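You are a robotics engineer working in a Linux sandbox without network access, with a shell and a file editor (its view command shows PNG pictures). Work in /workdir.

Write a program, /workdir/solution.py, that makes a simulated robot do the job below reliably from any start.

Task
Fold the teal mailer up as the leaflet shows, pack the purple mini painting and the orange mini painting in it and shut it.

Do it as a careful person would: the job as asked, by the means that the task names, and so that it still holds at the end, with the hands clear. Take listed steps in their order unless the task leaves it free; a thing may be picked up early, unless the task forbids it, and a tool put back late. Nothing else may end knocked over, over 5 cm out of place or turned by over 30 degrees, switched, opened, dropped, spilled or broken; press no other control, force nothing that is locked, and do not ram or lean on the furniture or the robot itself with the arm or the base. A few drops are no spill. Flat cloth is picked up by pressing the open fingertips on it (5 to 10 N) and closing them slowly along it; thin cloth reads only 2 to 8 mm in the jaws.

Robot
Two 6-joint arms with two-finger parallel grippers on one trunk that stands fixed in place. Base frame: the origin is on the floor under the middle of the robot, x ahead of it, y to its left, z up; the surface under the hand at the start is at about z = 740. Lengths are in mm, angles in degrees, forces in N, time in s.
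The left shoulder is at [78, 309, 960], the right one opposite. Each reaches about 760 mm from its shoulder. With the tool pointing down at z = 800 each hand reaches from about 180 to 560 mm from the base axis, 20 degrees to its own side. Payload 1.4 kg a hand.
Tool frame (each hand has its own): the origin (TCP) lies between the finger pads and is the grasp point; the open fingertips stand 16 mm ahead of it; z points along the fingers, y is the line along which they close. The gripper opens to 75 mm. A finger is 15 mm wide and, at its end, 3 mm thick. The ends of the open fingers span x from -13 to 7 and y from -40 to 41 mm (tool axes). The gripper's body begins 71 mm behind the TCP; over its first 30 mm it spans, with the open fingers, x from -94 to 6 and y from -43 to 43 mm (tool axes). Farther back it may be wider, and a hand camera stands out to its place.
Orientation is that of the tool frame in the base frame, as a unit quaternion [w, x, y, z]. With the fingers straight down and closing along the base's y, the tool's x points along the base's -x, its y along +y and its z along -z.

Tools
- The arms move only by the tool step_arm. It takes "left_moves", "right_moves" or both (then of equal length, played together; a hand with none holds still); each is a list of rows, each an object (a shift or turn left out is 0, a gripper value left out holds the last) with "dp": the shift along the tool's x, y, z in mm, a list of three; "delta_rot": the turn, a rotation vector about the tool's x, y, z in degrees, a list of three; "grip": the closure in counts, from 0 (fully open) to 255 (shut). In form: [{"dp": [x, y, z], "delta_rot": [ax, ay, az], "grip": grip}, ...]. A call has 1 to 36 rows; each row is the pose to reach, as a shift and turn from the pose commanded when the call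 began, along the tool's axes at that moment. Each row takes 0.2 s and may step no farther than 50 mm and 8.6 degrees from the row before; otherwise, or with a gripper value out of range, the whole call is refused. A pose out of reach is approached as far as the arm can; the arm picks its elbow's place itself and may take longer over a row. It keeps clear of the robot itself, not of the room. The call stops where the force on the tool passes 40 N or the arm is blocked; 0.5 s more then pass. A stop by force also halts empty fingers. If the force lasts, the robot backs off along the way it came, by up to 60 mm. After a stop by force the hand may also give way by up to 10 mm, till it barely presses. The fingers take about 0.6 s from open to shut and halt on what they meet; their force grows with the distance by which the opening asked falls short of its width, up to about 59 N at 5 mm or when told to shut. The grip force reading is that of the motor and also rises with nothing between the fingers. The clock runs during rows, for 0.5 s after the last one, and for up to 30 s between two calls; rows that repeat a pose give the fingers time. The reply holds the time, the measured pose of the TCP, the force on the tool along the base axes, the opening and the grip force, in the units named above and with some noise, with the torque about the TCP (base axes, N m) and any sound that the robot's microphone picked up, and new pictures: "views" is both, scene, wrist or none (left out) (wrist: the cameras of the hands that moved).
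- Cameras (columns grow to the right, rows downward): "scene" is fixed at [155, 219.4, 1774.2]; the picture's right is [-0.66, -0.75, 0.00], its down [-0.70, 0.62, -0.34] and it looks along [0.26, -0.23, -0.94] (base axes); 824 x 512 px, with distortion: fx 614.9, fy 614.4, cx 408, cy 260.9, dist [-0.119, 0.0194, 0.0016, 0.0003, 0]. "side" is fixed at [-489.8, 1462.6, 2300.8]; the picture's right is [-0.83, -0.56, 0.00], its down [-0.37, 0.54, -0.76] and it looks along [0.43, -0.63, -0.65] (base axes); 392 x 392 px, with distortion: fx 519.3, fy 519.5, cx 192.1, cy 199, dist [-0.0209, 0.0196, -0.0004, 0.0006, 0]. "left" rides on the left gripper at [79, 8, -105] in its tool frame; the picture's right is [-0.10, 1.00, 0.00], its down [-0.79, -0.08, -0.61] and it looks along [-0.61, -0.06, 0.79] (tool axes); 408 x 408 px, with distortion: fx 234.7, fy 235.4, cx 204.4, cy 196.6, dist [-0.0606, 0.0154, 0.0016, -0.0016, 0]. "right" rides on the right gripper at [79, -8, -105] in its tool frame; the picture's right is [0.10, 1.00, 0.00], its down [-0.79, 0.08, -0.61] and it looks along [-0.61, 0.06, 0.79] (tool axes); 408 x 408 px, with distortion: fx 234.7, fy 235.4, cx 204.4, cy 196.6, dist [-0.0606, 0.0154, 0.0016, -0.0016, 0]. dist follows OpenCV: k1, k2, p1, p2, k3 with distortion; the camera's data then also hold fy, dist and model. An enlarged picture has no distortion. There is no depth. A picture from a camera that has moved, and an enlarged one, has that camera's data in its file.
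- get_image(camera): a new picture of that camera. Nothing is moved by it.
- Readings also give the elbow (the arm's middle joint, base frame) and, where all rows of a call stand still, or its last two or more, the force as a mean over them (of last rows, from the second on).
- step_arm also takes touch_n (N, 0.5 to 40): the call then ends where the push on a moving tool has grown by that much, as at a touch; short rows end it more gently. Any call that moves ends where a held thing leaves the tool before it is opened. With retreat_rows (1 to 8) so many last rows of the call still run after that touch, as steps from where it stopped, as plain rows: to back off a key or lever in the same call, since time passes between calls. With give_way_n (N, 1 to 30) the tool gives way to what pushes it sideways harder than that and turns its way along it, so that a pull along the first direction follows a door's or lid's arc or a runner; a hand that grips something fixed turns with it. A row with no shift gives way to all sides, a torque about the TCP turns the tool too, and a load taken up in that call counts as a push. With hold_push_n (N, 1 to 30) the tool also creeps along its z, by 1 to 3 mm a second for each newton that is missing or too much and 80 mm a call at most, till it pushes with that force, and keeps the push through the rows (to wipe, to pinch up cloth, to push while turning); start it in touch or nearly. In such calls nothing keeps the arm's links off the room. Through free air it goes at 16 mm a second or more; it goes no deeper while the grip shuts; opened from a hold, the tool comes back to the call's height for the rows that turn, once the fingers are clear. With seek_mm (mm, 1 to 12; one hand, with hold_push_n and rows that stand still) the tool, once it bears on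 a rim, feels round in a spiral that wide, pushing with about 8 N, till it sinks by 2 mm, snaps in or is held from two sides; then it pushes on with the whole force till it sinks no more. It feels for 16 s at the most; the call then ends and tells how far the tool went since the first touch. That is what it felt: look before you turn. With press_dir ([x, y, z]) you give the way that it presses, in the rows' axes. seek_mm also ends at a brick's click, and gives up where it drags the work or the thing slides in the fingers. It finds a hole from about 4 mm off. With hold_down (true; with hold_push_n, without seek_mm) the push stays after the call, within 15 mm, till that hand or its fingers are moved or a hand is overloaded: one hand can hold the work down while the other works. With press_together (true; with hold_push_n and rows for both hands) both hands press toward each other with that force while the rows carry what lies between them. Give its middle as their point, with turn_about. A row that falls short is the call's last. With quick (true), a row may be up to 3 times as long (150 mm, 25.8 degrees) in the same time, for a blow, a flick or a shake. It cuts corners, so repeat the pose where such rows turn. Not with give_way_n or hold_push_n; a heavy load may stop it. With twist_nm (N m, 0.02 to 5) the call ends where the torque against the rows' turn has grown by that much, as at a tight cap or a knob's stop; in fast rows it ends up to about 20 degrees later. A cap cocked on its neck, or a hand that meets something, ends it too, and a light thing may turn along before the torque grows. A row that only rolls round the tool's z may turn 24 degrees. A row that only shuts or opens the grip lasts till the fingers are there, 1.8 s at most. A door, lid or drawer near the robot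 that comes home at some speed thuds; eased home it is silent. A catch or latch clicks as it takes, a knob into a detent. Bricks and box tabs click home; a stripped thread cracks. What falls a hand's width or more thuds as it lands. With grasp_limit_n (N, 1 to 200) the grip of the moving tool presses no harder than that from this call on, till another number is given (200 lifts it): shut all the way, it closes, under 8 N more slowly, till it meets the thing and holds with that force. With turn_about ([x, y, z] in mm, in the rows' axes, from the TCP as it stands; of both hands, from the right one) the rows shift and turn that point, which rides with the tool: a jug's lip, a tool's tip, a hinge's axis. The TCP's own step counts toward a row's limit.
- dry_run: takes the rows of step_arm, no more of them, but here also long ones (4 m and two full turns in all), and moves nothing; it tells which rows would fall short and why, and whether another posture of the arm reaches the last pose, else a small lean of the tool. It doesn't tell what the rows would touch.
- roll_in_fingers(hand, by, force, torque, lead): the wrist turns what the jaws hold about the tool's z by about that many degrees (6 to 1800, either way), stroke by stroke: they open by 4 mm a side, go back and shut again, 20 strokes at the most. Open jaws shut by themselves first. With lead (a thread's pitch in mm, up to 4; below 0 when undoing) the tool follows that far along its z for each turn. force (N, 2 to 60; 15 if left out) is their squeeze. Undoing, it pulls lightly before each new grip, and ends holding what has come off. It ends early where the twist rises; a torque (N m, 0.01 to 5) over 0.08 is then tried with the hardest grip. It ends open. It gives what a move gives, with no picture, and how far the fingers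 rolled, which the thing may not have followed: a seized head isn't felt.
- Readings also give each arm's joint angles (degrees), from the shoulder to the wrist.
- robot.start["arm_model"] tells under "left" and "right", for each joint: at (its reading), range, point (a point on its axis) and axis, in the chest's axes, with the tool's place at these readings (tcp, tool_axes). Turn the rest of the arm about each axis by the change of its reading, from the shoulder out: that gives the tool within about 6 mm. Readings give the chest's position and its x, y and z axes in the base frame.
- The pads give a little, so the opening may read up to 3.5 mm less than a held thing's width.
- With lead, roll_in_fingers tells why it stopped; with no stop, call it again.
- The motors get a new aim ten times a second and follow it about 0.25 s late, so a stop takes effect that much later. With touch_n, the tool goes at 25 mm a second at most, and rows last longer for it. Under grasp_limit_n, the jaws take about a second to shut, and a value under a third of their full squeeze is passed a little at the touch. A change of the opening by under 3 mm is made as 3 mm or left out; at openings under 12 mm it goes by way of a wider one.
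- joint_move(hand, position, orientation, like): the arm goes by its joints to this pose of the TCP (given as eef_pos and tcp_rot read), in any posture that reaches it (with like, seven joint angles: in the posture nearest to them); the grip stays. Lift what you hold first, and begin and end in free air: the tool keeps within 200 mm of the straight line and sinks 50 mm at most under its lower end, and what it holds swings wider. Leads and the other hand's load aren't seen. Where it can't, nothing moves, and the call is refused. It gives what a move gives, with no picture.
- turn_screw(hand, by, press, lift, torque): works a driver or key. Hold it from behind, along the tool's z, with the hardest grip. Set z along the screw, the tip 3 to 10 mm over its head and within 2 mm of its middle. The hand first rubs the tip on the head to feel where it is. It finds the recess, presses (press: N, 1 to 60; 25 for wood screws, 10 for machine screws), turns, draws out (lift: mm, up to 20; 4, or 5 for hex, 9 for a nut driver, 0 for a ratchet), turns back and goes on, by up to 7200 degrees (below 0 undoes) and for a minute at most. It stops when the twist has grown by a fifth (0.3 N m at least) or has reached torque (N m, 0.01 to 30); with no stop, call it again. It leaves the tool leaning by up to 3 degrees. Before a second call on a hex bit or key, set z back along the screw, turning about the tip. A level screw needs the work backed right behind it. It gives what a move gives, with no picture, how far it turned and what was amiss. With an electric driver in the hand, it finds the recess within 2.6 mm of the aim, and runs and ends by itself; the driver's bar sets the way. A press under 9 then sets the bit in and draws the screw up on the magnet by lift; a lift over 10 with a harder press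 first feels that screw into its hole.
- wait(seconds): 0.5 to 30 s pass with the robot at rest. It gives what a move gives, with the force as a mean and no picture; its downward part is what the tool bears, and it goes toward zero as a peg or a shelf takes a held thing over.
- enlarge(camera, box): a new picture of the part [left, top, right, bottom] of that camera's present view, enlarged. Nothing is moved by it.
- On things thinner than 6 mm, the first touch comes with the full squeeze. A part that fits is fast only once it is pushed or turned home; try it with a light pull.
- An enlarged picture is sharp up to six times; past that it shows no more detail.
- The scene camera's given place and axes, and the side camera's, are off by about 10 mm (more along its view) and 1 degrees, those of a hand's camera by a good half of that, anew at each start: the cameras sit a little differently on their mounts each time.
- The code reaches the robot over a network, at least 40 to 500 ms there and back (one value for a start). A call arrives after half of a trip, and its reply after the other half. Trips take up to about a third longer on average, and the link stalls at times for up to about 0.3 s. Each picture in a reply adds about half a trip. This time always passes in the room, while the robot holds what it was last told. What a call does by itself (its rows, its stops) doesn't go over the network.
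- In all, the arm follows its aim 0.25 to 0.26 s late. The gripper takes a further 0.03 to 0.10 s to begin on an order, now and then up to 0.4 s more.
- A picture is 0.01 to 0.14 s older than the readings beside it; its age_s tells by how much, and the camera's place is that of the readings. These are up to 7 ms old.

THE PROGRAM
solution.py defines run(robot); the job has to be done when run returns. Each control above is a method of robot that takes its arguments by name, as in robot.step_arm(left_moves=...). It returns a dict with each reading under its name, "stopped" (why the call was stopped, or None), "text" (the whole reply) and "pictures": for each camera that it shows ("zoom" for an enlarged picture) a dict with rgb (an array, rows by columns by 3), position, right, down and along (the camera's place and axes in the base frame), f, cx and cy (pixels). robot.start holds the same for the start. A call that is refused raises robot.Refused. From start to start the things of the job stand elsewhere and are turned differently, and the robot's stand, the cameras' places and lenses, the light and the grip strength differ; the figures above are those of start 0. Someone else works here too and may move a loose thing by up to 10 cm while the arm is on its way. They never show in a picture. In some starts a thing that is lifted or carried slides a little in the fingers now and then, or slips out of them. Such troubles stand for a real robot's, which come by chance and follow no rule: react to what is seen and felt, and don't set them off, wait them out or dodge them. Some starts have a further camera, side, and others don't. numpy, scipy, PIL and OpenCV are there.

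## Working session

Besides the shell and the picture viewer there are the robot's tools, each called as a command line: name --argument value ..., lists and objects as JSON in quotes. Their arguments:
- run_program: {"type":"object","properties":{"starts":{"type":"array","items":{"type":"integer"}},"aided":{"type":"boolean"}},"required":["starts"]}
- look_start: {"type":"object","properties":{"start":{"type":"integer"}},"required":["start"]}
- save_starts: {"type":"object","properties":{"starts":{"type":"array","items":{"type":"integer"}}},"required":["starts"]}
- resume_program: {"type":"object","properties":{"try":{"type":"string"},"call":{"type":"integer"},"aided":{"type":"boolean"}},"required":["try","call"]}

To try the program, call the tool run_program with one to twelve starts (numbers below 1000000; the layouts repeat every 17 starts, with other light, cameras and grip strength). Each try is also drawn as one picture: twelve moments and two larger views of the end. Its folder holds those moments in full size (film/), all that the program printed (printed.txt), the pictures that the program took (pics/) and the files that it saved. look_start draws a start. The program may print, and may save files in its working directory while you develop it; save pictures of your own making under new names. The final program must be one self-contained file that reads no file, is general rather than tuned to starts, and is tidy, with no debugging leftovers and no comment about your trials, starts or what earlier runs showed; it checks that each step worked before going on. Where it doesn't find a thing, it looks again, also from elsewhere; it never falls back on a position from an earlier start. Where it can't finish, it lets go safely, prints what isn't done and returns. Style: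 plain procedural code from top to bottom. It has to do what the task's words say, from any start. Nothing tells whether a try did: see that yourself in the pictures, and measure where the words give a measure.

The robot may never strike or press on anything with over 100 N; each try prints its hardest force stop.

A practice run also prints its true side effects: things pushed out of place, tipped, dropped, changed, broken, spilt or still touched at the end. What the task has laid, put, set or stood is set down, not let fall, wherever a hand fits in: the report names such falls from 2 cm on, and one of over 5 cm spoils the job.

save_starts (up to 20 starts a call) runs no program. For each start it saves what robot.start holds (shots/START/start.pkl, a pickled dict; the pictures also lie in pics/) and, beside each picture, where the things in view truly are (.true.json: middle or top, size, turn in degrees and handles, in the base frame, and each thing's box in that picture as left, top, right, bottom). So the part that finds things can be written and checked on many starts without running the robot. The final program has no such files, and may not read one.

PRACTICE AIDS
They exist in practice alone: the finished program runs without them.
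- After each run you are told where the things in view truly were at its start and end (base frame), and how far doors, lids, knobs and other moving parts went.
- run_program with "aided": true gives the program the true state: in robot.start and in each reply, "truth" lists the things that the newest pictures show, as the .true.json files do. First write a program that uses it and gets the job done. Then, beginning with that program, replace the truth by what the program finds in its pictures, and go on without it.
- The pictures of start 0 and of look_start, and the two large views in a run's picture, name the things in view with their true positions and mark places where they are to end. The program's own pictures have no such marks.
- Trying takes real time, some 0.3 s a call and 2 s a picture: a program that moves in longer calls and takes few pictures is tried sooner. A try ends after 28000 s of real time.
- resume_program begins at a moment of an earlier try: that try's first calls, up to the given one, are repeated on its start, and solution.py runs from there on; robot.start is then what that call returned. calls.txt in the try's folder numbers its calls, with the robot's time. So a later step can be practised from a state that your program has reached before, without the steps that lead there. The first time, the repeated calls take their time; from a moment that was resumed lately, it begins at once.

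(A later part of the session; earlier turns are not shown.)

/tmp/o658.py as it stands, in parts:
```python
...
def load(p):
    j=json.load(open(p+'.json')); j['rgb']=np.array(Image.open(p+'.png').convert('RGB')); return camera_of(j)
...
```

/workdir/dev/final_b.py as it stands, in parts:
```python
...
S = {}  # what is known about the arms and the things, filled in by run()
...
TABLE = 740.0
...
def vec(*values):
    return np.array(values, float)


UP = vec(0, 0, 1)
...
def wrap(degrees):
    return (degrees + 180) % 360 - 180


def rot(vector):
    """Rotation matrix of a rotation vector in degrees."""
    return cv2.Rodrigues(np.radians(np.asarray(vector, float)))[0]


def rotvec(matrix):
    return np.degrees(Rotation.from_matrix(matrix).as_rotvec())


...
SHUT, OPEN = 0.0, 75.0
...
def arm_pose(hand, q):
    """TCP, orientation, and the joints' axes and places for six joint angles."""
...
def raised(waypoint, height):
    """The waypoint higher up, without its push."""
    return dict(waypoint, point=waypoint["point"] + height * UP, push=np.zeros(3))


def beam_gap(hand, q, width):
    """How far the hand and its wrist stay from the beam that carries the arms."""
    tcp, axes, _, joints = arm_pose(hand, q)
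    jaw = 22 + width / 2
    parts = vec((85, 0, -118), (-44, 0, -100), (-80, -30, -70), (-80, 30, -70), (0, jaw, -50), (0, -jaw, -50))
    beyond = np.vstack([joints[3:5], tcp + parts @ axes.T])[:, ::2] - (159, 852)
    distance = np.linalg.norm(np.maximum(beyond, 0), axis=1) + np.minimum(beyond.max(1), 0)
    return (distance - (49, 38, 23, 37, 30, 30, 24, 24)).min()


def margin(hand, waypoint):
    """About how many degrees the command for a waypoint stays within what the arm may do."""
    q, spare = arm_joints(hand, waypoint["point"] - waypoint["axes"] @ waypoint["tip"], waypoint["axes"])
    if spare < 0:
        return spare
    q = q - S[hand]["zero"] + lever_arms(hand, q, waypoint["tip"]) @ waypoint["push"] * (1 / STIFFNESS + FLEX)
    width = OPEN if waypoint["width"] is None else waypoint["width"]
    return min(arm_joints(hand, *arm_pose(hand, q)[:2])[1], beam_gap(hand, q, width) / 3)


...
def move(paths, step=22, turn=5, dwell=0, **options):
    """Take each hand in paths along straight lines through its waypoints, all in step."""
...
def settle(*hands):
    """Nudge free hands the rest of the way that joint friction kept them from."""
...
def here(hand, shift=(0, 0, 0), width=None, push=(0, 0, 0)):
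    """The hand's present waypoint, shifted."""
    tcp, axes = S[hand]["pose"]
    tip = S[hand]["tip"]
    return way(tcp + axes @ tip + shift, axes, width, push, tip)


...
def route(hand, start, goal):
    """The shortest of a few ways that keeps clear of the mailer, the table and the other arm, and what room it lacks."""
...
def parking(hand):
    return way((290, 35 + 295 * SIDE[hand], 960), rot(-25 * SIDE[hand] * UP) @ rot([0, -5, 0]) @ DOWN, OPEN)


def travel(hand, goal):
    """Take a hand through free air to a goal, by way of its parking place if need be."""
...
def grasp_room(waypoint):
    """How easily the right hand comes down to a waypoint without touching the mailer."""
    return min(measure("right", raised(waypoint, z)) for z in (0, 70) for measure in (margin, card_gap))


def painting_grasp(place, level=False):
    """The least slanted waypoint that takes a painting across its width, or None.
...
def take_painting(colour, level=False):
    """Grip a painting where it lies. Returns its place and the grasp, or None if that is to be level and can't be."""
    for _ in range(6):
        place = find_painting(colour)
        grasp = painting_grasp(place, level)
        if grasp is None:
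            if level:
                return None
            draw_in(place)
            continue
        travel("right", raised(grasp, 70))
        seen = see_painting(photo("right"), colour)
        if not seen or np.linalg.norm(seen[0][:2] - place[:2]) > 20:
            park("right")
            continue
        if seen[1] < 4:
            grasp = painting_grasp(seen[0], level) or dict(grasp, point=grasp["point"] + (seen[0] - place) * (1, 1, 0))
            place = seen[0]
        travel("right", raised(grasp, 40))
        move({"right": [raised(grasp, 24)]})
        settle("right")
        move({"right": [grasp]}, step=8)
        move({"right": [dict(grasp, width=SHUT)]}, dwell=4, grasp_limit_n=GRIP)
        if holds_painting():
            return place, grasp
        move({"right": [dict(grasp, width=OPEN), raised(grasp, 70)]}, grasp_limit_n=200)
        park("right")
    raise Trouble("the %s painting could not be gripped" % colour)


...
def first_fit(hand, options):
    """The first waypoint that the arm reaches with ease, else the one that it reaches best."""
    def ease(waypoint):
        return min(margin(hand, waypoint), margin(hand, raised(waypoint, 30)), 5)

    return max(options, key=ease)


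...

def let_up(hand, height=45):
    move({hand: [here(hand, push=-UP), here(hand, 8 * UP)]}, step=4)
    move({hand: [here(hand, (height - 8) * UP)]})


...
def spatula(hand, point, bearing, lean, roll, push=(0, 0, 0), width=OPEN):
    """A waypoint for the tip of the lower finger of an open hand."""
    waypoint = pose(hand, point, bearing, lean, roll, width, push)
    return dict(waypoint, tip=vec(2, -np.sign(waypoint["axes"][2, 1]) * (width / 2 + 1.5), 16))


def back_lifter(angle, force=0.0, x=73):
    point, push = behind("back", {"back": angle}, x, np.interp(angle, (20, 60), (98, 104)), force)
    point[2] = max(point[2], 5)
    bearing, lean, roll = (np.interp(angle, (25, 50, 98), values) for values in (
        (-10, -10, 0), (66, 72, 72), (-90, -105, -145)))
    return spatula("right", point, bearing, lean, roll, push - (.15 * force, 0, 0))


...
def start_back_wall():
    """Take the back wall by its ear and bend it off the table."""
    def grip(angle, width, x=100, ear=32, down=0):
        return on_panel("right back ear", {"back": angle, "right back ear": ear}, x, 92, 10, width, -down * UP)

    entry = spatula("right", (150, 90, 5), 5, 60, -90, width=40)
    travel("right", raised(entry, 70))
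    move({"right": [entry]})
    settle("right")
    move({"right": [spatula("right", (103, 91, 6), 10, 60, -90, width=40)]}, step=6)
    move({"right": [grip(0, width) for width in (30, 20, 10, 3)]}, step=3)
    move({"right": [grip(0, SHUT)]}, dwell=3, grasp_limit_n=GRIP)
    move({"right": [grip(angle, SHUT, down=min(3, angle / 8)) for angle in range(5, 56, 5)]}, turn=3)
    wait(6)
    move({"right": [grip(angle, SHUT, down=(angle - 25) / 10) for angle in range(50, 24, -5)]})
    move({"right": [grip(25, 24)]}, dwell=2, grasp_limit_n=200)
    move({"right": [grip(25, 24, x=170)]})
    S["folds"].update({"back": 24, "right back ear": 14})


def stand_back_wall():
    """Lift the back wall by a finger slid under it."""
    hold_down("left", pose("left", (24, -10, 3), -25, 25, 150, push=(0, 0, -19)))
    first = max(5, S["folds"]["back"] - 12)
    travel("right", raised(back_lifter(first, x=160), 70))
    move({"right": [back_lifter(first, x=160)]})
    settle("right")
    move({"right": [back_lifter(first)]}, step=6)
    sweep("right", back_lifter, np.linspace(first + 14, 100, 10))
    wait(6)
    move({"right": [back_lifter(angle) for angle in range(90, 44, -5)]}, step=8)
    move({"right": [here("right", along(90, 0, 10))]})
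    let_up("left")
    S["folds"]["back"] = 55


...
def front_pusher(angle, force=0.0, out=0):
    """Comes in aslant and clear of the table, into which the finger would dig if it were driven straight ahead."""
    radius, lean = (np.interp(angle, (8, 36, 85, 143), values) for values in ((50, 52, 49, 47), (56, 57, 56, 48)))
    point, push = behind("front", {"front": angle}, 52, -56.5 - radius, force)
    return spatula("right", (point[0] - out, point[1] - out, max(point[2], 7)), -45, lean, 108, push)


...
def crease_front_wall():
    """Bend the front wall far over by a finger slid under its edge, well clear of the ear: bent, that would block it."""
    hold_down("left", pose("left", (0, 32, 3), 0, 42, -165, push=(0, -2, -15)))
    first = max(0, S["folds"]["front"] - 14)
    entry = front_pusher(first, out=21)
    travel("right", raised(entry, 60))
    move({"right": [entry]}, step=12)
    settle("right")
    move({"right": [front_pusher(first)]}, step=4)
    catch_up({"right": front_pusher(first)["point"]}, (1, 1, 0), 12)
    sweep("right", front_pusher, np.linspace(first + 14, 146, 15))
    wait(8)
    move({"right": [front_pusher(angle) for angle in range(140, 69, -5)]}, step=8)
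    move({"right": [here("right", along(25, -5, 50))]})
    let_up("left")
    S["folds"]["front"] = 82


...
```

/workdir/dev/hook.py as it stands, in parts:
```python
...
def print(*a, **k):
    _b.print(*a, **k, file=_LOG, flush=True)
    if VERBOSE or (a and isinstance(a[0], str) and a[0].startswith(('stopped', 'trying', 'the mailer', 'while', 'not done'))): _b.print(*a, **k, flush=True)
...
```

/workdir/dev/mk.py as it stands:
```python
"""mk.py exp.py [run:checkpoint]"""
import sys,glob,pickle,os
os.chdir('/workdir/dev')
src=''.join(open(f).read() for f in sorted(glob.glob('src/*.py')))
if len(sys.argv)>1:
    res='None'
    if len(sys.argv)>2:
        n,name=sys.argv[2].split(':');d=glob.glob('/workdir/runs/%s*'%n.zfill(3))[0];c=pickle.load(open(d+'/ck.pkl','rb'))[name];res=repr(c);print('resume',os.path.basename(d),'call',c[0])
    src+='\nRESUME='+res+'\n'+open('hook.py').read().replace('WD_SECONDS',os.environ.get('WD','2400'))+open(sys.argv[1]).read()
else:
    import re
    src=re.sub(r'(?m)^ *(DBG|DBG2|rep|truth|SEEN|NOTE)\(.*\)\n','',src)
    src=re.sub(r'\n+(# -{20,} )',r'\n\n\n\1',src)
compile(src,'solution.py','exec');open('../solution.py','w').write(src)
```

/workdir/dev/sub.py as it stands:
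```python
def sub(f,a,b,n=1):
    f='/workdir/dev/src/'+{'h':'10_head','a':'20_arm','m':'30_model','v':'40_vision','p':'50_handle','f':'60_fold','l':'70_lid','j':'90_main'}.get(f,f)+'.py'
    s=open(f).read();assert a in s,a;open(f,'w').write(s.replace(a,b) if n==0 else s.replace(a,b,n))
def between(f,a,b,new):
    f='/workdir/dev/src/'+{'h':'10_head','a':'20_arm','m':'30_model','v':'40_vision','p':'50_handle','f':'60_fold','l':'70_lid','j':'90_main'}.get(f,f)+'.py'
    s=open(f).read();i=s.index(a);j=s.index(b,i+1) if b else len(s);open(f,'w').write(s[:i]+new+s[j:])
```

View /tmp/m.png

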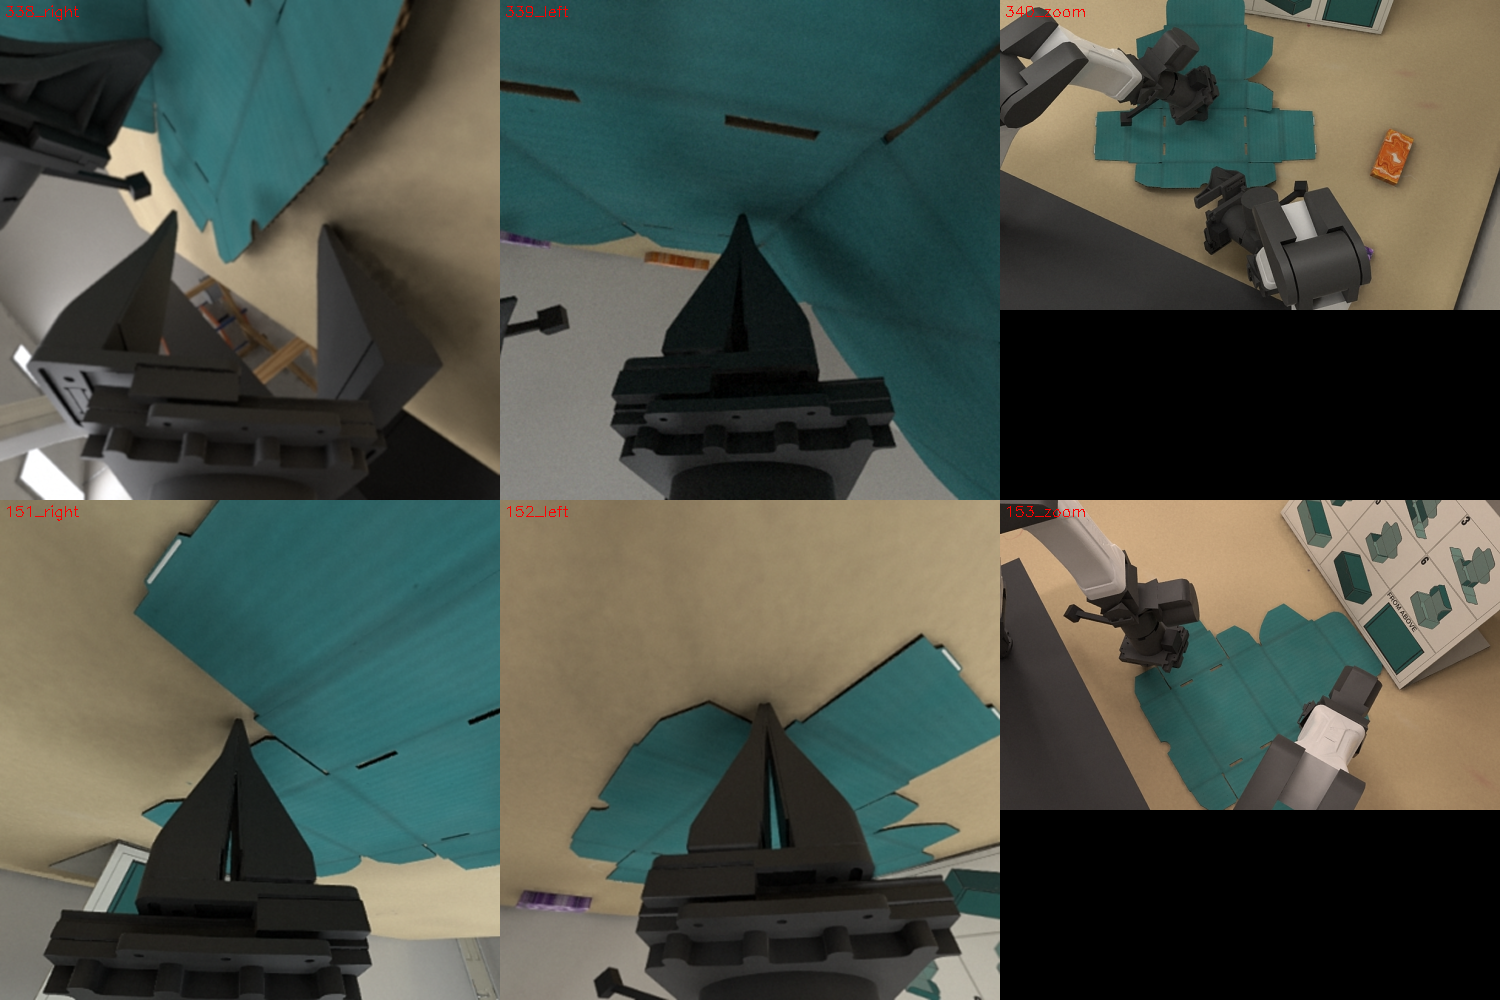

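```bash
cd /workdir/dev; cp -r src src_bak_2100; cat > e1.py <<'EOF'
from sub import *
between('a', 'def beam_gap(', 'def margin(', '''def body_gap(hand, q, width):
    """How far the hand and its wrist stay from the beam that carries the arms, and its camera from the upper arm."""
    tcp, axes, _, joints = arm_pose(hand, q)
    jaw = 22 + width / 2
    parts = tcp + vec((85, 0, -118), (-44, 0, -100), (-80, -30, -70), (-80, 30, -70), (0, jaw, -50), (0, -jaw, -50)) @ axes.T
    beyond = np.vstack([joints[3:5], parts])[:, ::2] - (159, 852)
    from_beam = np.linalg.norm(np.maximum(beyond, 0), axis=1) + np.minimum(beyond.max(1), 0)
    from_arm = np.linalg.norm(np.linspace(joints[1], joints[2], 12) - parts[0], axis=1)
    return min((from_beam - (49, 38, 23, 37, 30, 30, 24, 24)).min(), from_arm.min() - 76)


''')
sub('a', 'beam_gap(hand, q, width) / 3', 'body_gap(hand, q, width) / 3')
sub('p', '''            grasp = painting_grasp(seen[0], level) or dict(grasp, point=grasp["point"] + (seen[0] - place) * (1, 1, 0))
            place = seen[0]
''', '''            turn, middle = rot(UP * wrap(2 * (seen[0][2] - place[2])) / 2), vec(*place[:2], 0)
            place = seen[0]
            grasp = dict(grasp, point=vec(*place[:2], 0) + turn @ (grasp["point"] - middle), axes=turn @ grasp["axes"])
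            if grasp_room(grasp) < 1:
                grasp = painting_grasp(place, level) or grasp
''')
sub('f', '''def let_up(hand, height=45):''', '''def come_down(hand, waypoint, height):
    """Bring a fingertip from a height to just over the table, the last part slowly."""
    travel(hand, raised(waypoint, height))
    move({hand: [raised(waypoint, 12)]})
    move({hand: [waypoint]}, step=3)
    settle(hand)


def let_up(hand, height=45):''')
sub('f', '''    entry = spatula("right", (150, 90, 5), 5, 60, -90, width=40)
    travel("right", raised(entry, 70))
    move({"right": [entry]})
    settle("right")
''', '''    come_down("right", spatula("right", (150, 90, 5), 5, 60, -90, width=40), 70)
''')
sub('f', '''    travel("right", raised(back_lifter(first, x=160), 70))
    move({"right": [back_lifter(first, x=160)]})
    settle("right")
''', '''    come_down("right", back_lifter(first, x=160), 70)
''')
sub('f', '''    entry = front_pusher(first, out=21)
    travel("right", raised(entry, 60))
    move({"right": [entry]}, step=12)
    settle("right")
''', '''    come_down("right", front_pusher(first, out=21), 60)
''')
EOF
cat sub.py; python3 e1.py; diff -r src_bak_2100 src; grep -n beam_gap src/* hook.py
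```

```text
def sub(f,a,b,n=1):
    f='/workdir/dev/src/'+{'h':'10_head','a':'20_arm','m':'30_model','v':'40_vision','p':'50_handle','f':'60_fold','l':'70_lid','j':'90_main'}.get(f,f)+'.py'
    s=open(f).read();assert a in s,a;open(f,'w').write(s.replace(a,b) if n==0 else s.replace(a,b,n))
def between(f,a,b,new):
    f='/workdir/dev/src/'+{'h':'10_head','a':'20_arm','m':'30_model','v':'40_vision','p':'50_handle','f':'60_fold','l':'70_lid','j':'90_main'}.get(f,f)+'.py'
    s=open(f).read();i=s.index(a);j=s.index(b,i+1) if b else len(s);open(f,'w').write(s[:i]+new+s[j:])
diff -r src_bak_2100/20_arm.py src/20_arm.py
120,121c120,121
< def beam_gap(hand, q, width):
<     """How far the hand and its wrist stay from the beam that carries the arms."""
---
> def body_gap(hand, q, width):
>     """How far the hand and its wrist stay from the beam that carries the arms, and its camera from the upper arm."""
124,127c124,128
<     parts = vec((85, 0, -118), (-44, 0, -100), (-80, -30, -70), (-80, 30, -70), (0, jaw, -50), (0, -jaw, -50))
<     beyond = np.vstack([joints[3:5], tcp + parts @ axes.T])[:, ::2] - (159, 852)
<     distance = np.linalg.norm(np.maximum(beyond, 0), axis=1) + np.minimum(beyond.max(1), 0)
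<     return (distance - (49, 38, 23, 37, 30, 30, 24, 24)).min()
---
>     parts = tcp + vec((85, 0, -118), (-44, 0, -100), (-80, -30, -70), (-80, 30, -70), (0, jaw, -50), (0, -jaw, -50)) @ axes.T
>     beyond = np.vstack([joints[3:5], parts])[:, ::2] - (159, 852)
>     from_beam = np.linalg.norm(np.maximum(beyond, 0), axis=1) + np.minimum(beyond.max(1), 0)
>     from_arm = np.linalg.norm(np.linspace(joints[1], joints[2], 12) - parts[0], axis=1)
>     return min((from_beam - (49, 38, 23, 37, 30, 30, 24, 24)).min(), from_arm.min() - 76)
137c138
<     return min(arm_joints(hand, *arm_pose(hand, q)[:2])[1], beam_gap(hand, q, width) / 3)
---
>     return min(arm_joints(hand, *arm_pose(hand, q)[:2])[1], body_gap(hand, q, width) / 3)
diff -r src_bak_2100/50_handle.py src/50_handle.py
69c69
<             grasp = painting_grasp(seen[0], level) or dict(grasp, point=grasp["point"] + (seen[0] - place) * (1, 1, 0))
---
>             turn, middle = rot(UP * wrap(2 * (seen[0][2] - place[2])) / 2), vec(*place[:2], 0)
70a71,73
>             grasp = dict(grasp, point=vec(*place[:2], 0) + turn @ (grasp["point"] - middle), axes=turn @ grasp["axes"])
>             if grasp_room(grasp) < 1:
>                 grasp = painting_grasp(place, level) or grasp
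diff -r src_bak_2100/60_fold.py src/60_fold.py
108a109,116
> def come_down(hand, waypoint, height):
>     """Bring a fingertip from a height to just over the table, the last part slowly."""
>     travel(hand, raised(waypoint, height))
>     move({hand: [raised(waypoint, 12)]})
>     move({hand: [waypoint]}, step=3)
>     settle(hand)
> 
> 
188,191c196
<     entry = spatula("right", (150, 90, 5), 5, 60, -90, width=40)
<     travel("right", raised(entry, 70))
<     move({"right": [entry]})
<     settle("right")
---
>     come_down("right", spatula("right", (150, 90, 5), 5, 60, -90, width=40), 70)
210,212c215
<     travel("right", raised(back_lifter(first, x=160), 70))
<     move({"right": [back_lifter(first, x=160)]})
<     settle("right")
---
>     come_down("right", back_lifter(first, x=160), 70)
248,251c251
<     entry = front_pusher(first, out=21)
<     travel("right", raised(entry, 60))
<     move({"right": [entry]}, step=12)
<     settle("right")
---
>     come_down("right", front_pusher(first, out=21), 60)
```

```bash
cd /workdir/dev; python3 mk.py; cp ../solution.py /tmp/cand.py; cp final_b.py ../solution.py; cat > /tmp/sweep.py <<'EOF'
import sys, pickle, glob, time
sys.path.insert(0, '/tmp')
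import cand as c
from cand import *
from multiprocessing import Pool
ck = pickle.load(open(glob.glob('/workdir/runs/110*')[0] + '/ck.pkl', 'rb'))
S.update(pickle.loads(ck['s0'][1]))
def setpose(hand, w):
    S[hand]['pose'] = (w['point'] - w['axes'] @ w['tip'], w['axes']); S[hand]['tip'] = w['tip']; S[hand]['push'] = np.zeros(3)
def worst(path, start):
    m = 99
    pts = [start] + path
    for a, b in zip(pts, pts[1:]):
        for t in (.25, .5, .75, 1):
            w = dict(b, point=a['point'] + t * (b['point'] - a['point']), axes=a['axes'] @ rot(rotvec(a['axes'].T @ b['axes']) * t), width=b['width'] or 68)
            m = min(m, margin('right', w))
    return m
def one(args):
    x, y, turn = args
    setpose('left', parking('left')); setpose('right', parking('right'))
    place = vec(x, y, turn)
    g = painting_grasp(place)
    if g is None: return args, None
    l1, p1 = route('right', here('right'), raised(g, 70)); m1 = worst(p1, here('right'))
    setpose('right', raised(g, 24))
    aside = max(-335, S["table"]["right"] + 80)
    res = []
    for colour in ('purple', 'orange'):
        spots = [vec(xx, aside, TABLE + 5) for xx in range(int(max(280, S["table"]["near"] + 70)), 521, 10)]
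        spots.sort(key=lambda spot: .01 * abs(spot[0] - 520 * (colour == "orange")))
        goal = first_fit("right", [dict(g, point=spot, axes=rot(UP * (t + flip - place[2])) @ g["axes"], width=SHUT) for spot in spots[:4] for t in (0, 25, -25, 50, -50) for flip in (0, 180)])
        l2, p2 = route('right', here('right'), raised(goal, 24)); res += [round(l2, 1), round(worst(p2, here('right')), 1), round(max(w['point'][2] for w in p2) - TABLE)]
    return args, (round(l1, 1), round(m1, 1), *res)
if __name__ == '__main__':
    print(S['table'], S['place'])
    jobs = [(x, y, t) for x in (200, 225, 250, 280) for y in (-400, -350, -300, -250, -200, -150) for t in (0, 30, 60, 80, 100, 120, 150)]
    with Pool(4) as p: out = p.map(one, jobs)
    print('none', [a for a, r in out if r is None])
    for a, r in out:
        if r and (r[1] < .5 or r[3] < .5 or r[6] < .5 or max(r[4], r[7]) > 75): print(a, r)
EOF
nproc; time python3 /tmp/sweep.py 2>&1 | sed 's/np.float64//g' | cut -c1-400 | head -70
```

```text
2
{'near': (135.0), 'far': (670.0), 'right': (-590.0)} [273.66713389  49.15943169 -82.22124463]
none [(200, -400, 60), (200, -400, 80), (200, -400, 100), (200, -400, 120), (200, -350, 60), (200, -350, 80), (200, -350, 100), (200, -350, 120), (200, -300, 60), (200, -300, 80), (200, -300, 100), (200, -300, 120), (200, -250, 60), (200, -250, 80), (200, -250, 100), (200, -250, 120), (200, -200, 60), (200, -200, 80), (200, -200, 100), (200, -200, 120), (200, -150, 60), (200, -150, 80), (200, -150
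(250, -300, 80) (0, (7.4), 0, (0.1), 33, 0, (4.8), 48)
real	0m13.890s
user	0m27.044s
sys	0m0.070s
```

```bash
cd /workdir/dev; python3 mk.py; python3 /tmp/undef.py; cp ../solution.py final_c.py; md5sum ../solution.py; awk 'length>130' ../solution.py | wc -l
```

```text
undefined set()
unused ['run'] dups []
long 0
b5c64bd093acebed09f146ac7e87e8d3  ../solution.py
0
```

run_program --starts '[124,130,131,132,133,134,135,136,137,138,139,140]'

```text
start 124: the program ran to its end; ended at 1504 s after 798 calls; force stops 0; side effects: none; picture: runs/115_start124/film.png
truly, at the start (base frame, mm): teal mailer middle [280.0, 42.0, 741.0], turned -84.0 degrees; purple mini painting middle [244.0, -334.0, 749.0], turned 78.0 degrees; teal mailer inside top [284.0, 42.0, 743.0], turned -84.0 degrees; orange mini painting middle [521.0, -201.0, 749.0], turned 18.0 degrees; teal mailer back wall middle [368.0, 51.0, 741.0], turned to -0.0 degrees (shut 90.0, open 0.0); teal mailer left back ear middle [355.0, 160.0, 741.0], turned to 0.0 degrees (shut 90.0, open 0.0); teal mailer left outer wall middle [267.0, 161.0, 741.0], turned to -0.0 degrees (shut 90.0, open 0.0); teal mailer right inner wall middle [301.0, -146.0, 741.0], turned to 0.0 degrees (shut 90.0, open 0.0); teal mailer left wall top middle [264.0, 196.0, 741.0], turned to 0.0 degrees (shut 90.0, open 0.0); teal mailer lid middle [454.0, 60.0, 741.0], turned to -0.0 degrees (shut 90.0, open 0.0); teal mailer left lid wing middle [443.0, 160.0, 741.0], turned to 0.0 degrees (shut 90.0, open 0.0); teal mailer right wall top middle [297.0, -112.0, 741.0], turned to 0.0 degrees (shut 90.0, open 0.0); teal mailer front wall middle [193.0, 32.0, 741.0], turned to 0.0 degrees (shut 90.0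, open 0.0); teal mailer right back ear middle [378.0, -58.0, 741.0], turned to 0.0 degrees (shut 90.0, open 0.0); teal mailer left inner wall middle [260.0, 230.0, 741.0], turned to 0.0 degrees (shut 90.0, open 0.0); teal mailer left front ear middle [182.0, 142.0, 741.0], turned to -0.0 degrees (shut 90.0, open 0.0)
truly, at the end (base frame, mm): teal mailer middle [371.0, 8.0, 741.0], turned -93.0 degrees; purple mini painting middle [372.0, 3.0, 752.0], turned 84.0 degrees; teal mailer inside top [375.0, 8.0, 743.0], turned -93.0 degrees; orange mini painting middle [368.0, 3.0, 770.0], turned 84.0 degrees; teal mailer right wall top middle [367.0, -77.0, 805.0], turned to 87.5 degrees (shut 90.0, open 0.0); teal mailer right front ear middle [335.0, -76.0, 772.0], turned to 89.5 degrees (shut 90.0, open 0.0); teal mailer right outer wall middle [367.0, -81.0, 773.0], turned to 89.6 degrees (shut 90.0, open 0.0); teal mailer right inner wall middle [367.0, -73.0, 774.0], turned to 91.9 degrees (shut 90.0, open 0.0); teal mailer right lid wing middle [368.0, -68.0, 779.0], turned to 93.9 degrees (shut 90.0, open 0.0); teal mailer left wall top middle [376.0, 93.0, 804.0], turned to 91.1 degrees (shut 90.0, open 0.0); teal mailer right back ear middle [398.0, -79.0, 771.0], turned to 89.5 degrees (shut 90.0, open 0.0); teal mailer left front ear middle [344.0, 95.0, 772.0], turned to 89.5 degrees (shut 90.0, open 0.0); teal mailer left outer wall middle [376.0, 96.0, 773.0], turned to 89.6 degrees (shut 90.0, open 0.0); teal mailer left lid wing middle [376.0, 85.0, 779.0], turned to 89.2 degrees (shut 90.0, open 0.0); teal mailer left inner wall middle [375.0, 89.0, 773.0], turned to 88.3 degrees (shut 90.0, open 0.0); teal mailer left back ear middle [406.0, 91.0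, 771.0], turned to 89.5 degrees (shut 90.0, open 0.0)
truly, parts that move: teal mailer back wall turns from 90 (shut) to 0 (open) degrees: -0 at the start, -0.7 to 124.7 on the way, 91.1 at the end; teal mailer left back ear turns from 90 (shut) to 0 (open) degrees: 0 at the start, -5.5 to 162 on the way, 89.5 at the end; teal mailer left outer wall turns from 90 (shut) to 0 (open) degrees: -0 at the start, -0.1 to 90.5 on the way, 89.6 at the end; teal mailer right inner wall turns from 90 (shut) to 0 (open) degrees: 0 at the start, 0 to 117.5 on the way, 91.9 at the end; teal mailer left wall top turns from 90 (shut) to 0 (open) degrees: 0 at the start, 0 to 98.6 on the way, 91.1 at the end; teal mailer lid turns from 90 (shut) to 0 (open) degrees: -0 at the start, -5.1 to 91.3 on the way, 91.3 at the end; teal mailer left lid wing turns from 90 (shut) to 0 (open) degrees: 0 at the start, 0 to 154 on the way, 89.2 at the end; teal mailer right wall top turns from 90 (shut) to 0 (open) degrees: 0 at the start, 0 to 97.6 on the way, 87.5 at the end
the mailer is folded, packed and shut

start 130: the program ran to its end; ended at 1345 s after 739 calls; force stops 0; side effects: none; picture: runs/115_start130/film.png
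truly, at the start (base frame, mm): teal mailer middle [405.0, 61.0, 741.0], turned -70.0 degrees; purple mini painting middle [314.0, -186.0, 749.0], turned -115.0 degrees; teal mailer inside top [409.0, 62.0, 743.0], turned -70.0 degrees; orange mini painting middle [477.0, -279.0, 749.0], turned 2.0 degrees; teal mailer left front ear middle [285.0, 134.0, 741.0], turned to -0.0 degrees (shut 90.0, open 0.0); teal mailer front wall middle [323.0, 30.0, 741.0], turned to 0.0 degrees (shut 90.0, open 0.0); teal mailer left outer wall middle [363.0, 173.0, 741.0], turned to -0.0 degrees (shut 90.0, open 0.0); teal mailer left wall top middle [351.0, 206.0, 741.0], turned to 0.0 degrees (shut 90.0, open 0.0); teal mailer right front ear middle [362.0, -72.0, 741.0], turned to -0.0 degrees (shut 90.0, open 0.0); teal mailer right inner wall middle [471.0, -117.0, 741.0], turned to 0.0 degrees (shut 90.0, open 0.0); teal mailer left inner wall middle [339.0, 238.0, 741.0], turned to 0.0 degrees (shut 90.0, open 0.0); teal mailer right wall top middle [459.0, -84.0, 741.0], turned to 0.0 degrees (shut 90.0, open 0.0); teal mailer left back ear middle [448.0, 194.0, 741.0], turned to 0.0 degrees (shut 90.0, open 0.0); teal mailer right outer wall middle [447.0, -52.0, 741.0], turned to -0.0 degrees (shut 90.0, open 0.0); teal mailer back wall middle [488.0, 91.0, 741.0], turned to -0.0 degrees (shut 90.0, open 0.0); teal mailer right back ear middle [524.0, -12.0, 741.0], turned to 0.0 degrees (shut 90.0, open 0.0)
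truly, at the end (base frame, mm): teal mailer middle [358.0, 14.0, 741.0], turned -91.0 degrees; purple mini painting middle [354.0, 11.0, 752.0], turned -92.0 degrees; teal mailer inside top [362.0, 14.0, 743.0], turned -91.0 degrees; orange mini painting middle [358.0, 12.0, 770.0], turned 89.0 degrees; teal mailer right wall top middle [356.0, -71.0, 804.0], turned to 92.8 degrees (shut 90.0, open 0.0); teal mailer right front ear middle [324.0, -70.0, 772.0], turned to 89.5 degrees (shut 90.0, open 0.0); teal mailer right outer wall middle [356.0, -74.0, 773.0], turned to 89.6 degrees (shut 90.0, open 0.0); teal mailer right inner wall middle [356.0, -67.0, 773.0], turned to 86.6 degrees (shut 90.0, open 0.0); teal mailer right lid wing middle [357.0, -61.0, 779.0], turned to 93.7 degrees (shut 90.0, open 0.0); teal mailer left wall top middle [360.0, 100.0, 804.0], turned to 91.5 degrees (shut 90.0, open 0.0); teal mailer right back ear middle [387.0, -71.0, 771.0], turned to 89.5 degrees (shut 90.0, open 0.0); teal mailer left front ear middle [329.0, 100.0, 772.0], turned to 89.5 degrees (shut 90.0, open 0.0); teal mailer left outer wall middle [360.0, 103.0, 773.0], turned to 89.6 degrees (shut 90.0, open 0.0); teal mailer left inner wall middle [360.0, 96.0, 773.0], turned to 87.9 degrees (shut 90.0, open 0.0); teal mailer left lid wing middle [361.0, 91.0, 779.0], turned to 90.9 degrees (shut 90.0, open 0.0); teal mailer left back ear middle [391.0, 99.0, 771.0], turned to 89.5 degrees (shut 90.0, open 0.0)
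truly, parts that move: teal mailer left front ear turns from 90 (shut) to 0 (open) degrees: -0 at the start, -7.9 to 165.5 on the way, 89.5 at the end; teal mailer front wall turns from 90 (shut) to 0 (open) degrees: 0 at the start, 0 to 138.7 on the way, 89.3 at the end; teal mailer left outer wall turns from 90 (shut) to 0 (open) degrees: -0 at the start, -0.1 to 90.5 on the way, 89.6 at the end; teal mailer left wall top turns from 90 (shut) to 0 (open) degrees: 0 at the start, 0 to 99.1 on the way, 91.5 at the end; teal mailer right front ear turns from 90 (shut) to 0 (open) degrees: -0 at the start, -7.9 to 157.4 on the way, 89.5 at the end; teal mailer right inner wall turns from 90 (shut) to 0 (open) degrees: 0 at the start, 0 to 105.7 on the way, 86.6 at the end; teal mailer left inner wall turns from 90 (shut) to 0 (open) degrees: 0 at the start, 0 to 106.9 on the way, 87.9 at the end; teal mailer right wall top turns from 90 (shut) to 0 (open) degrees: 0 at the start, 0 to 94 on the way, 92.8 at the end
the mailer is folded, packed and shut

start 131: the program ran to its end; ended at 1666 s after 791 calls; force stops 0; side effects: none; picture: runs/115_start131/film.png
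truly, at the start (base frame, mm): teal mailer middle [307.0, 132.0, 741.0], turned -55.0 degrees; purple mini painting middle [292.0, -189.0, 749.0], turned 66.0 degrees; teal mailer inside top [310.0, 135.0, 743.0], turned -55.0 degrees; orange mini painting middle [410.0, -179.0, 749.0], turned 63.0 degrees; teal mailer back wall middle [379.0, 183.0, 741.0], turned to -0.0 degrees (shut 90.0, open 0.0); teal mailer left back ear middle [315.0, 272.0, 741.0], turned to 0.0 degrees (shut 90.0, open 0.0); teal mailer left outer wall middle [238.0, 230.0, 741.0], turned to -0.0 degrees (shut 90.0, open 0.0); teal mailer lid middle [450.0, 233.0, 741.0], turned to -0.0 degrees (shut 90.0, open 0.0); teal mailer left lid wing middle [392.0, 315.0, 741.0], turned to 0.0 degrees (shut 90.0, open 0.0); teal mailer left wall top middle [218.0, 259.0, 741.0], turned to 0.0 degrees (shut 90.0, open 0.0); teal mailer right back ear middle [441.0, 92.0, 741.0], turned to 0.0 degrees (shut 90.0, open 0.0); teal mailer front wall middle [236.0, 82.0, 741.0], turned to 0.0 degrees (shut 90.0, open 0.0); teal mailer right outer wall middle [376.0, 34.0, 741.0], turned to -0.0 degrees (shut 90.0, open 0.0); teal mailer right inner wall middle [416.0, -22.0, 741.0], turned to 0.0 degrees (shut 90.0, open 0.0); teal mailer left front ear middle [173.0, 172.0, 741.0], turned to -0.0 degrees (shut 90.0, open 0.0); teal mailer left inner wall middle [198.0, 287.0, 741.0], turned to 0.0 degrees (shut 90.0, open 0.0)
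truly, at the end (base frame, mm): teal mailer middle [353.0, 37.0, 741.0], turned -88.0 degrees; purple mini painting middle [351.0, 34.0, 752.0], turned 93.0 degrees; teal mailer inside top [357.0, 37.0, 743.0], turned -88.0 degrees; orange mini painting middle [349.0, 34.0, 770.0], turned 92.0 degrees; teal mailer right wall top middle [356.0, -48.0, 805.0], turned to 87.2 degrees (shut 90.0, open 0.0); teal mailer right front ear middle [324.0, -49.0, 772.0], turned to 89.5 degrees (shut 90.0, open 0.0); teal mailer right outer wall middle [356.0, -51.0, 773.0], turned to 89.6 degrees (shut 90.0, open 0.0); teal mailer right inner wall middle [356.0, -44.0, 774.0], turned to 92.1 degrees (shut 90.0, open 0.0); teal mailer right lid wing middle [357.0, -36.0, 779.0], turned to 98.3 degrees (shut 90.0, open 0.0); teal mailer left wall top middle [350.0, 122.0, 804.0], turned to 92.1 degrees (shut 90.0, open 0.0); teal mailer right back ear middle [387.0, -47.0, 771.0], turned to 89.5 degrees (shut 90.0, open 0.0); teal mailer left front ear middle [318.0, 121.0, 772.0], turned to 89.5 degrees (shut 90.0, open 0.0); teal mailer left outer wall middle [350.0, 126.0, 773.0], turned to 89.6 degrees (shut 90.0, open 0.0); teal mailer left lid wing middle [352.0, 115.0, 779.0], turned to 89.2 degrees (shut 90.0, open 0.0); teal mailer left inner wall middle [350.0, 119.0, 773.0], turned to 87.2 degrees (shut 90.0, open 0.0); teal mailer left back ear middle [381.0, 123.0, 771.0], turned to 89.5 degrees (shut 90.0, open 0.0)
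truly, parts that move: teal mailer back wall turns from 90 (shut) to 0 (open) degrees: -0 at the start, -0.8 to 125 on the way, 91 at the end; teal mailer left back ear turns from 90 (shut) to 0 (open) degrees: 0 at the start, -5.2 to 158.9 on the way, 89.5 at the end; teal mailer left outer wall turns from 90 (shut) to 0 (open) degrees: -0 at the start, -0.1 to 90.5 on the way, 89.6 at the end; teal mailer lid turns from 90 (shut) to 0 (open) degrees: -0 at the start, -4.4 to 91.5 on the way, 91.5 at the end; teal mailer left lid wing turns from 90 (shut) to 0 (open) degrees: 0 at the start, 0 to 152.9 on the way, 89.2 at the end; teal mailer left wall top turns from 90 (shut) to 0 (open) degrees: 0 at the start, 0 to 98.3 on the way, 92.1 at the end; teal mailer right back ear turns from 90 (shut) to 0 (open) degrees: 0 at the start, -5.1 to 148.9 on the way, 89.5 at the end; teal mailer front wall turns from 90 (shut) to 0 (open) degrees: 0 at the start, 0 to 139.1 on the way, 89.4 at the end
the mailer is folded, packed and shut

start 132: the program ran to its end; ended at 1655 s after 809 calls; force stops 1, the hardest at 40 N; side effects: none; picture: runs/115_start132/film.png
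truly, at the start (base frame, mm): teal mailer middle [406.0, 162.0, 741.0], turned -101.0 degrees; purple mini painting middle [425.0, -284.0, 749.0], turned -94.0 degrees; teal mailer inside top [410.0, 161.0, 743.0], turned -101.0 degrees; orange mini painting middle [561.0, -176.0, 749.0], turned 108.0 degrees; teal mailer right front ear middle [300.0, 70.0, 741.0], turned to -0.0 degrees (shut 90.0, open 0.0); teal mailer front wall middle [320.0, 179.0, 741.0], turned to 0.0 degrees (shut 90.0, open 0.0); teal mailer right outer wall middle [383.0, 44.0, 741.0], turned to -0.0 degrees (shut 90.0, open 0.0); teal mailer right wall top middle [376.0, 10.0, 741.0], turned to 0.0 degrees (shut 90.0, open 0.0); teal mailer right inner wall middle [369.0, -24.0, 741.0], turned to 0.0 degrees (shut 90.0, open 0.0); teal mailer left front ear middle [342.0, 286.0, 741.0], turned to -0.0 degrees (shut 90.0, open 0.0); teal mailer right back ear middle [470.0, 37.0, 741.0], turned to 0.0 degrees (shut 90.0, open 0.0); teal mailer back wall middle [492.0, 145.0, 741.0], turned to -0.0 degrees (shut 90.0, open 0.0); teal mailer left outer wall middle [429.0, 279.0, 741.0], turned to -0.0 degrees (shut 90.0, open 0.0); teal mailer left wall top middle [436.0, 314.0, 741.0], turned to 0.0 degrees (shut 90.0, open 0.0); teal mailer left back ear middle [512.0, 253.0, 741.0], turned to 0.0 degrees (shut 90.0, open 0.0); teal mailer right lid wing middle [558.0, 29.0, 741.0], turned to 0.0 degrees (shut 90.0, open 0.0)
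truly, at the end (base frame, mm): teal mailer middle [354.0, 29.0, 741.0], turned -89.0 degrees; purple mini painting middle [348.0, 25.0, 752.0], turned 91.0 degrees; teal mailer inside top [358.0, 29.0, 743.0], turned -89.0 degrees; orange mini painting middle [352.0, 25.0, 770.0], turned 92.0 degrees; teal mailer right wall top middle [356.0, -56.0, 804.0], turned to 92.9 degrees (shut 90.0, open 0.0); teal mailer right front ear middle [324.0, -57.0, 772.0], turned to 89.5 degrees (shut 90.0, open 0.0); teal mailer right outer wall middle [356.0, -60.0, 773.0], turned to 89.6 degrees (shut 90.0, open 0.0); teal mailer left wall top middle [352.0, 114.0, 805.0], turned to 89.5 degrees (shut 90.0, open 0.0); teal mailer right inner wall middle [356.0, -53.0, 773.0], turned to 86.5 degrees (shut 90.0, open 0.0); teal mailer right lid wing middle [357.0, -47.0, 779.0], turned to 94.3 degrees (shut 90.0, open 0.0); teal mailer right back ear middle [387.0, -56.0, 771.0], turned to 89.5 degrees (shut 90.0, open 0.0); teal mailer left front ear middle [320.0, 113.0, 772.0], turned to 89.5 degrees (shut 90.0, open 0.0); teal mailer left outer wall middle [352.0, 117.0, 773.0], turned to 89.6 degrees (shut 90.0, open 0.0); teal mailer left lid wing middle [353.0, 106.0, 779.0], turned to 89.1 degrees (shut 90.0, open 0.0); teal mailer left inner wall middle [352.0, 110.0, 774.0], turned to 89.8 degrees (shut 90.0, open 0.0); teal mailer left back ear middle [383.0, 115.0, 771.0], turned to 89.5 degrees (shut 90.0, open 0.0)
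truly, parts that move: teal mailer right front ear turns from 90 (shut) to 0 (open) degrees: -0 at the start, -6.8 to 156.7 on the way, 89.5 at the end; teal mailer front wall turns from 90 (shut) to 0 (open) degrees: 0 at the start, 0 to 138.2 on the way, 89.3 at the end; teal mailer right outer wall turns from 90 (shut) to 0 (open) degrees: -0 at the start, -8.7 to 91.8 on the way, 89.6 at the end; teal mailer right wall top turns from 90 (shut) to 0 (open) degrees: 0 at the start, 0 to 94.4 on the way, 92.9 at the end; teal mailer right inner wall turns from 90 (shut) to 0 (open) degrees: 0 at the start, 0 to 106.6 on the way, 86.5 at the end; teal mailer left front ear turns from 90 (shut) to 0 (open) degrees: -0 at the start, -6.8 to 163.3 on the way, 89.5 at the end; teal mailer right back ear turns from 90 (shut) to 0 (open) degrees: 0 at the start, -4.7 to 144.5 on the way, 89.5 at the end; teal mailer back wall turns from 90 (shut) to 0 (open) degrees: -0 at the start, -0.2 to 125 on the way, 91.1 at the end
trying again, as a move was cut short: stopped in row 1 (right hand): the force on the tool passed its limit at 40 N (the readings are from after the stop); the commanded pose is now the measured one
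the mailer is folded, packed and shut

start 133: the program ran to its end; ended at 1466 s after 828 calls; force stops 0; side effects: none; picture: runs/115_start133/film.png
truly, at the start (base frame, mm): teal mailer middle [352.0, 299.0, 741.0], turned -97.0 degrees; purple mini painting middle [445.0, -45.0, 749.0], turned -46.0 degrees; teal mailer inside top [356.0, 299.0, 743.0], turned -97.0 degrees; orange mini painting middle [274.0, -7.0, 749.0], turned 51.0 degrees; teal mailer left outer wall middle [366.0, 418.0, 741.0], turned to -0.0 degrees (shut 90.0, open 0.0); teal mailer left front ear middle [279.0, 418.0, 741.0], turned to -0.0 degrees (shut 90.0, open 0.0); teal mailer left wall top middle [370.0, 453.0, 741.0], turned to 0.0 degrees (shut 90.0, open 0.0); teal mailer front wall middle [265.0, 309.0, 741.0], turned to 0.0 degrees (shut 90.0, open 0.0); teal mailer left back ear middle [451.0, 398.0, 741.0], turned to 0.0 degrees (shut 90.0, open 0.0); teal mailer left inner wall middle [374.0, 487.0, 741.0], turned to 0.0 degrees (shut 90.0, open 0.0); teal mailer back wall middle [440.0, 289.0, 741.0], turned to -0.0 degrees (shut 90.0, open 0.0); teal mailer left lid wing middle [537.0, 379.0, 741.0], turned to 0.0 degrees (shut 90.0, open 0.0); teal mailer right outer wall middle [338.0, 180.0, 741.0], turned to -0.0 degrees (shut 90.0, open 0.0); teal mailer right front ear middle [254.0, 200.0, 741.0], turned to -0.0 degrees (shut 90.0, open 0.0); teal mailer lid middle [526.0, 279.0, 741.0], turned to -0.0 degrees (shut 90.0, open 0.0); teal mailer right back ear middle [426.0, 180.0, 741.0], turned to 0.0 degrees (shut 90.0, open 0.0)
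truly, at the end (base frame, mm): teal mailer middle [361.0, 18.0, 741.0], turned -90.0 degrees; purple mini painting middle [364.0, 14.0, 752.0], turned -88.0 degrees; teal mailer inside top [365.0, 18.0, 743.0], turned -90.0 degrees; orange mini painting middle [359.0, 21.0, 770.0], turned 92.0 degrees; teal mailer right wall top middle [362.0, -67.0, 805.0], turned to 86.1 degrees (shut 90.0, open 0.0); teal mailer right front ear middle [330.0, -68.0, 772.0], turned to 89.5 degrees (shut 90.0, open 0.0); teal mailer right outer wall middle [362.0, -71.0, 773.0], turned to 89.6 degrees (shut 90.0, open 0.0); teal mailer right inner wall middle [362.0, -64.0, 774.0], turned to 93.3 degrees (shut 90.0, open 0.0); teal mailer right lid wing middle [363.0, -58.0, 779.0], turned to 92.0 degrees (shut 90.0, open 0.0); teal mailer left wall top middle [361.0, 103.0, 804.0], turned to 92.2 degrees (shut 90.0, open 0.0); teal mailer right back ear middle [393.0, -67.0, 771.0], turned to 89.5 degrees (shut 90.0, open 0.0); teal mailer left front ear middle [329.0, 103.0, 772.0], turned to 89.5 degrees (shut 90.0, open 0.0); teal mailer left outer wall middle [360.0, 106.0, 773.0], turned to 89.6 degrees (shut 90.0, open 0.0); teal mailer left lid wing middle [362.0, 95.0, 779.0], turned to 89.0 degrees (shut 90.0, open 0.0); teal mailer left inner wall middle [361.0, 99.0, 773.0], turned to 87.2 degrees (shut 90.0, open 0.0); teal mailer left back ear middle [391.0, 103.0, 771.0], turned to 89.5 degrees (shut 90.0, open 0.0)
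truly, parts that move: teal mailer left outer wall turns from 90 (shut) to 0 (open) degrees: -0 at the start, -0.1 to 90.4 on the way, 89.6 at the end; teal mailer left front ear turns from 90 (shut) to 0 (open) degrees: -0 at the start, -9.2 to 158.5 on the way, 89.5 at the end; teal mailer left wall top turns from 90 (shut) to 0 (open) degrees: 0 at the start, 0 to 99.1 on the way, 92.2 at the end; teal mailer front wall turns from 90 (shut) to 0 (open) degrees: 0 at the start, 0 to 139.4 on the way, 89.3 at the end; teal mailer left back ear turns from 90 (shut) to 0 (open) degrees: 0 at the start, -6 to 154.3 on the way, 89.5 at the end; teal mailer left inner wall turns from 90 (shut) to 0 (open) degrees: 0 at the start, 0 to 108 on the way, 87.2 at the end; teal mailer back wall turns from 90 (shut) to 0 (open) degrees: -0 at the start, -0.3 to 123.7 on the way, 91.1 at the end; teal mailer left lid wing turns from 90 (shut) to 0 (open) degrees: 0 at the start, 0 to 151.5 on the way, 89 at the end
the mailer is folded, packed and shut

start 134: the program ran to its end; ended at 1768 s after 853 calls; force stops 1, the hardest at 40 N; side effects: none; picture: runs/115_start134/film.png
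truly, at the start (base frame, mm): teal mailer middle [416.0, 43.0, 741.0], turned -92.0 degrees; purple mini painting middle [426.0, -284.0, 749.0], turned -79.0 degrees; teal mailer inside top [420.0, 43.0, 743.0], turned -92.0 degrees; orange mini painting middle [589.0, -198.0, 749.0], turned 7.0 degrees; teal mailer right inner wall middle [408.0, -146.0, 741.0], turned to 0.0 degrees (shut 90.0, open 0.0); teal mailer right wall top middle [409.0, -112.0, 741.0], turned to 0.0 degrees (shut 90.0, open 0.0); teal mailer right front ear middle [325.0, -63.0, 741.0], turned to -0.0 degrees (shut 90.0, open 0.0); teal mailer right outer wall middle [411.0, -77.0, 741.0], turned to -0.0 degrees (shut 90.0, open 0.0); teal mailer front wall middle [328.0, 47.0, 741.0], turned to 0.0 degrees (shut 90.0, open 0.0); teal mailer left front ear middle [334.0, 157.0, 741.0], turned to -0.0 degrees (shut 90.0, open 0.0); teal mailer right back ear middle [498.0, -70.0, 741.0], turned to 0.0 degrees (shut 90.0, open 0.0); teal mailer left outer wall middle [421.0, 163.0, 741.0], turned to -0.0 degrees (shut 90.0, open 0.0); teal mailer left wall top middle [422.0, 198.0, 741.0], turned to 0.0 degrees (shut 90.0, open 0.0); teal mailer left inner wall middle [424.0, 232.0, 741.0], turned to 0.0 degrees (shut 90.0, open 0.0); teal mailer back wall middle [504.0, 39.0, 741.0], turned to -0.0 degrees (shut 90.0, open 0.0); teal mailer right lid wing middle [586.0, -64.0, 741.0], turned to 0.0 degrees (shut 90.0, open 0.0)
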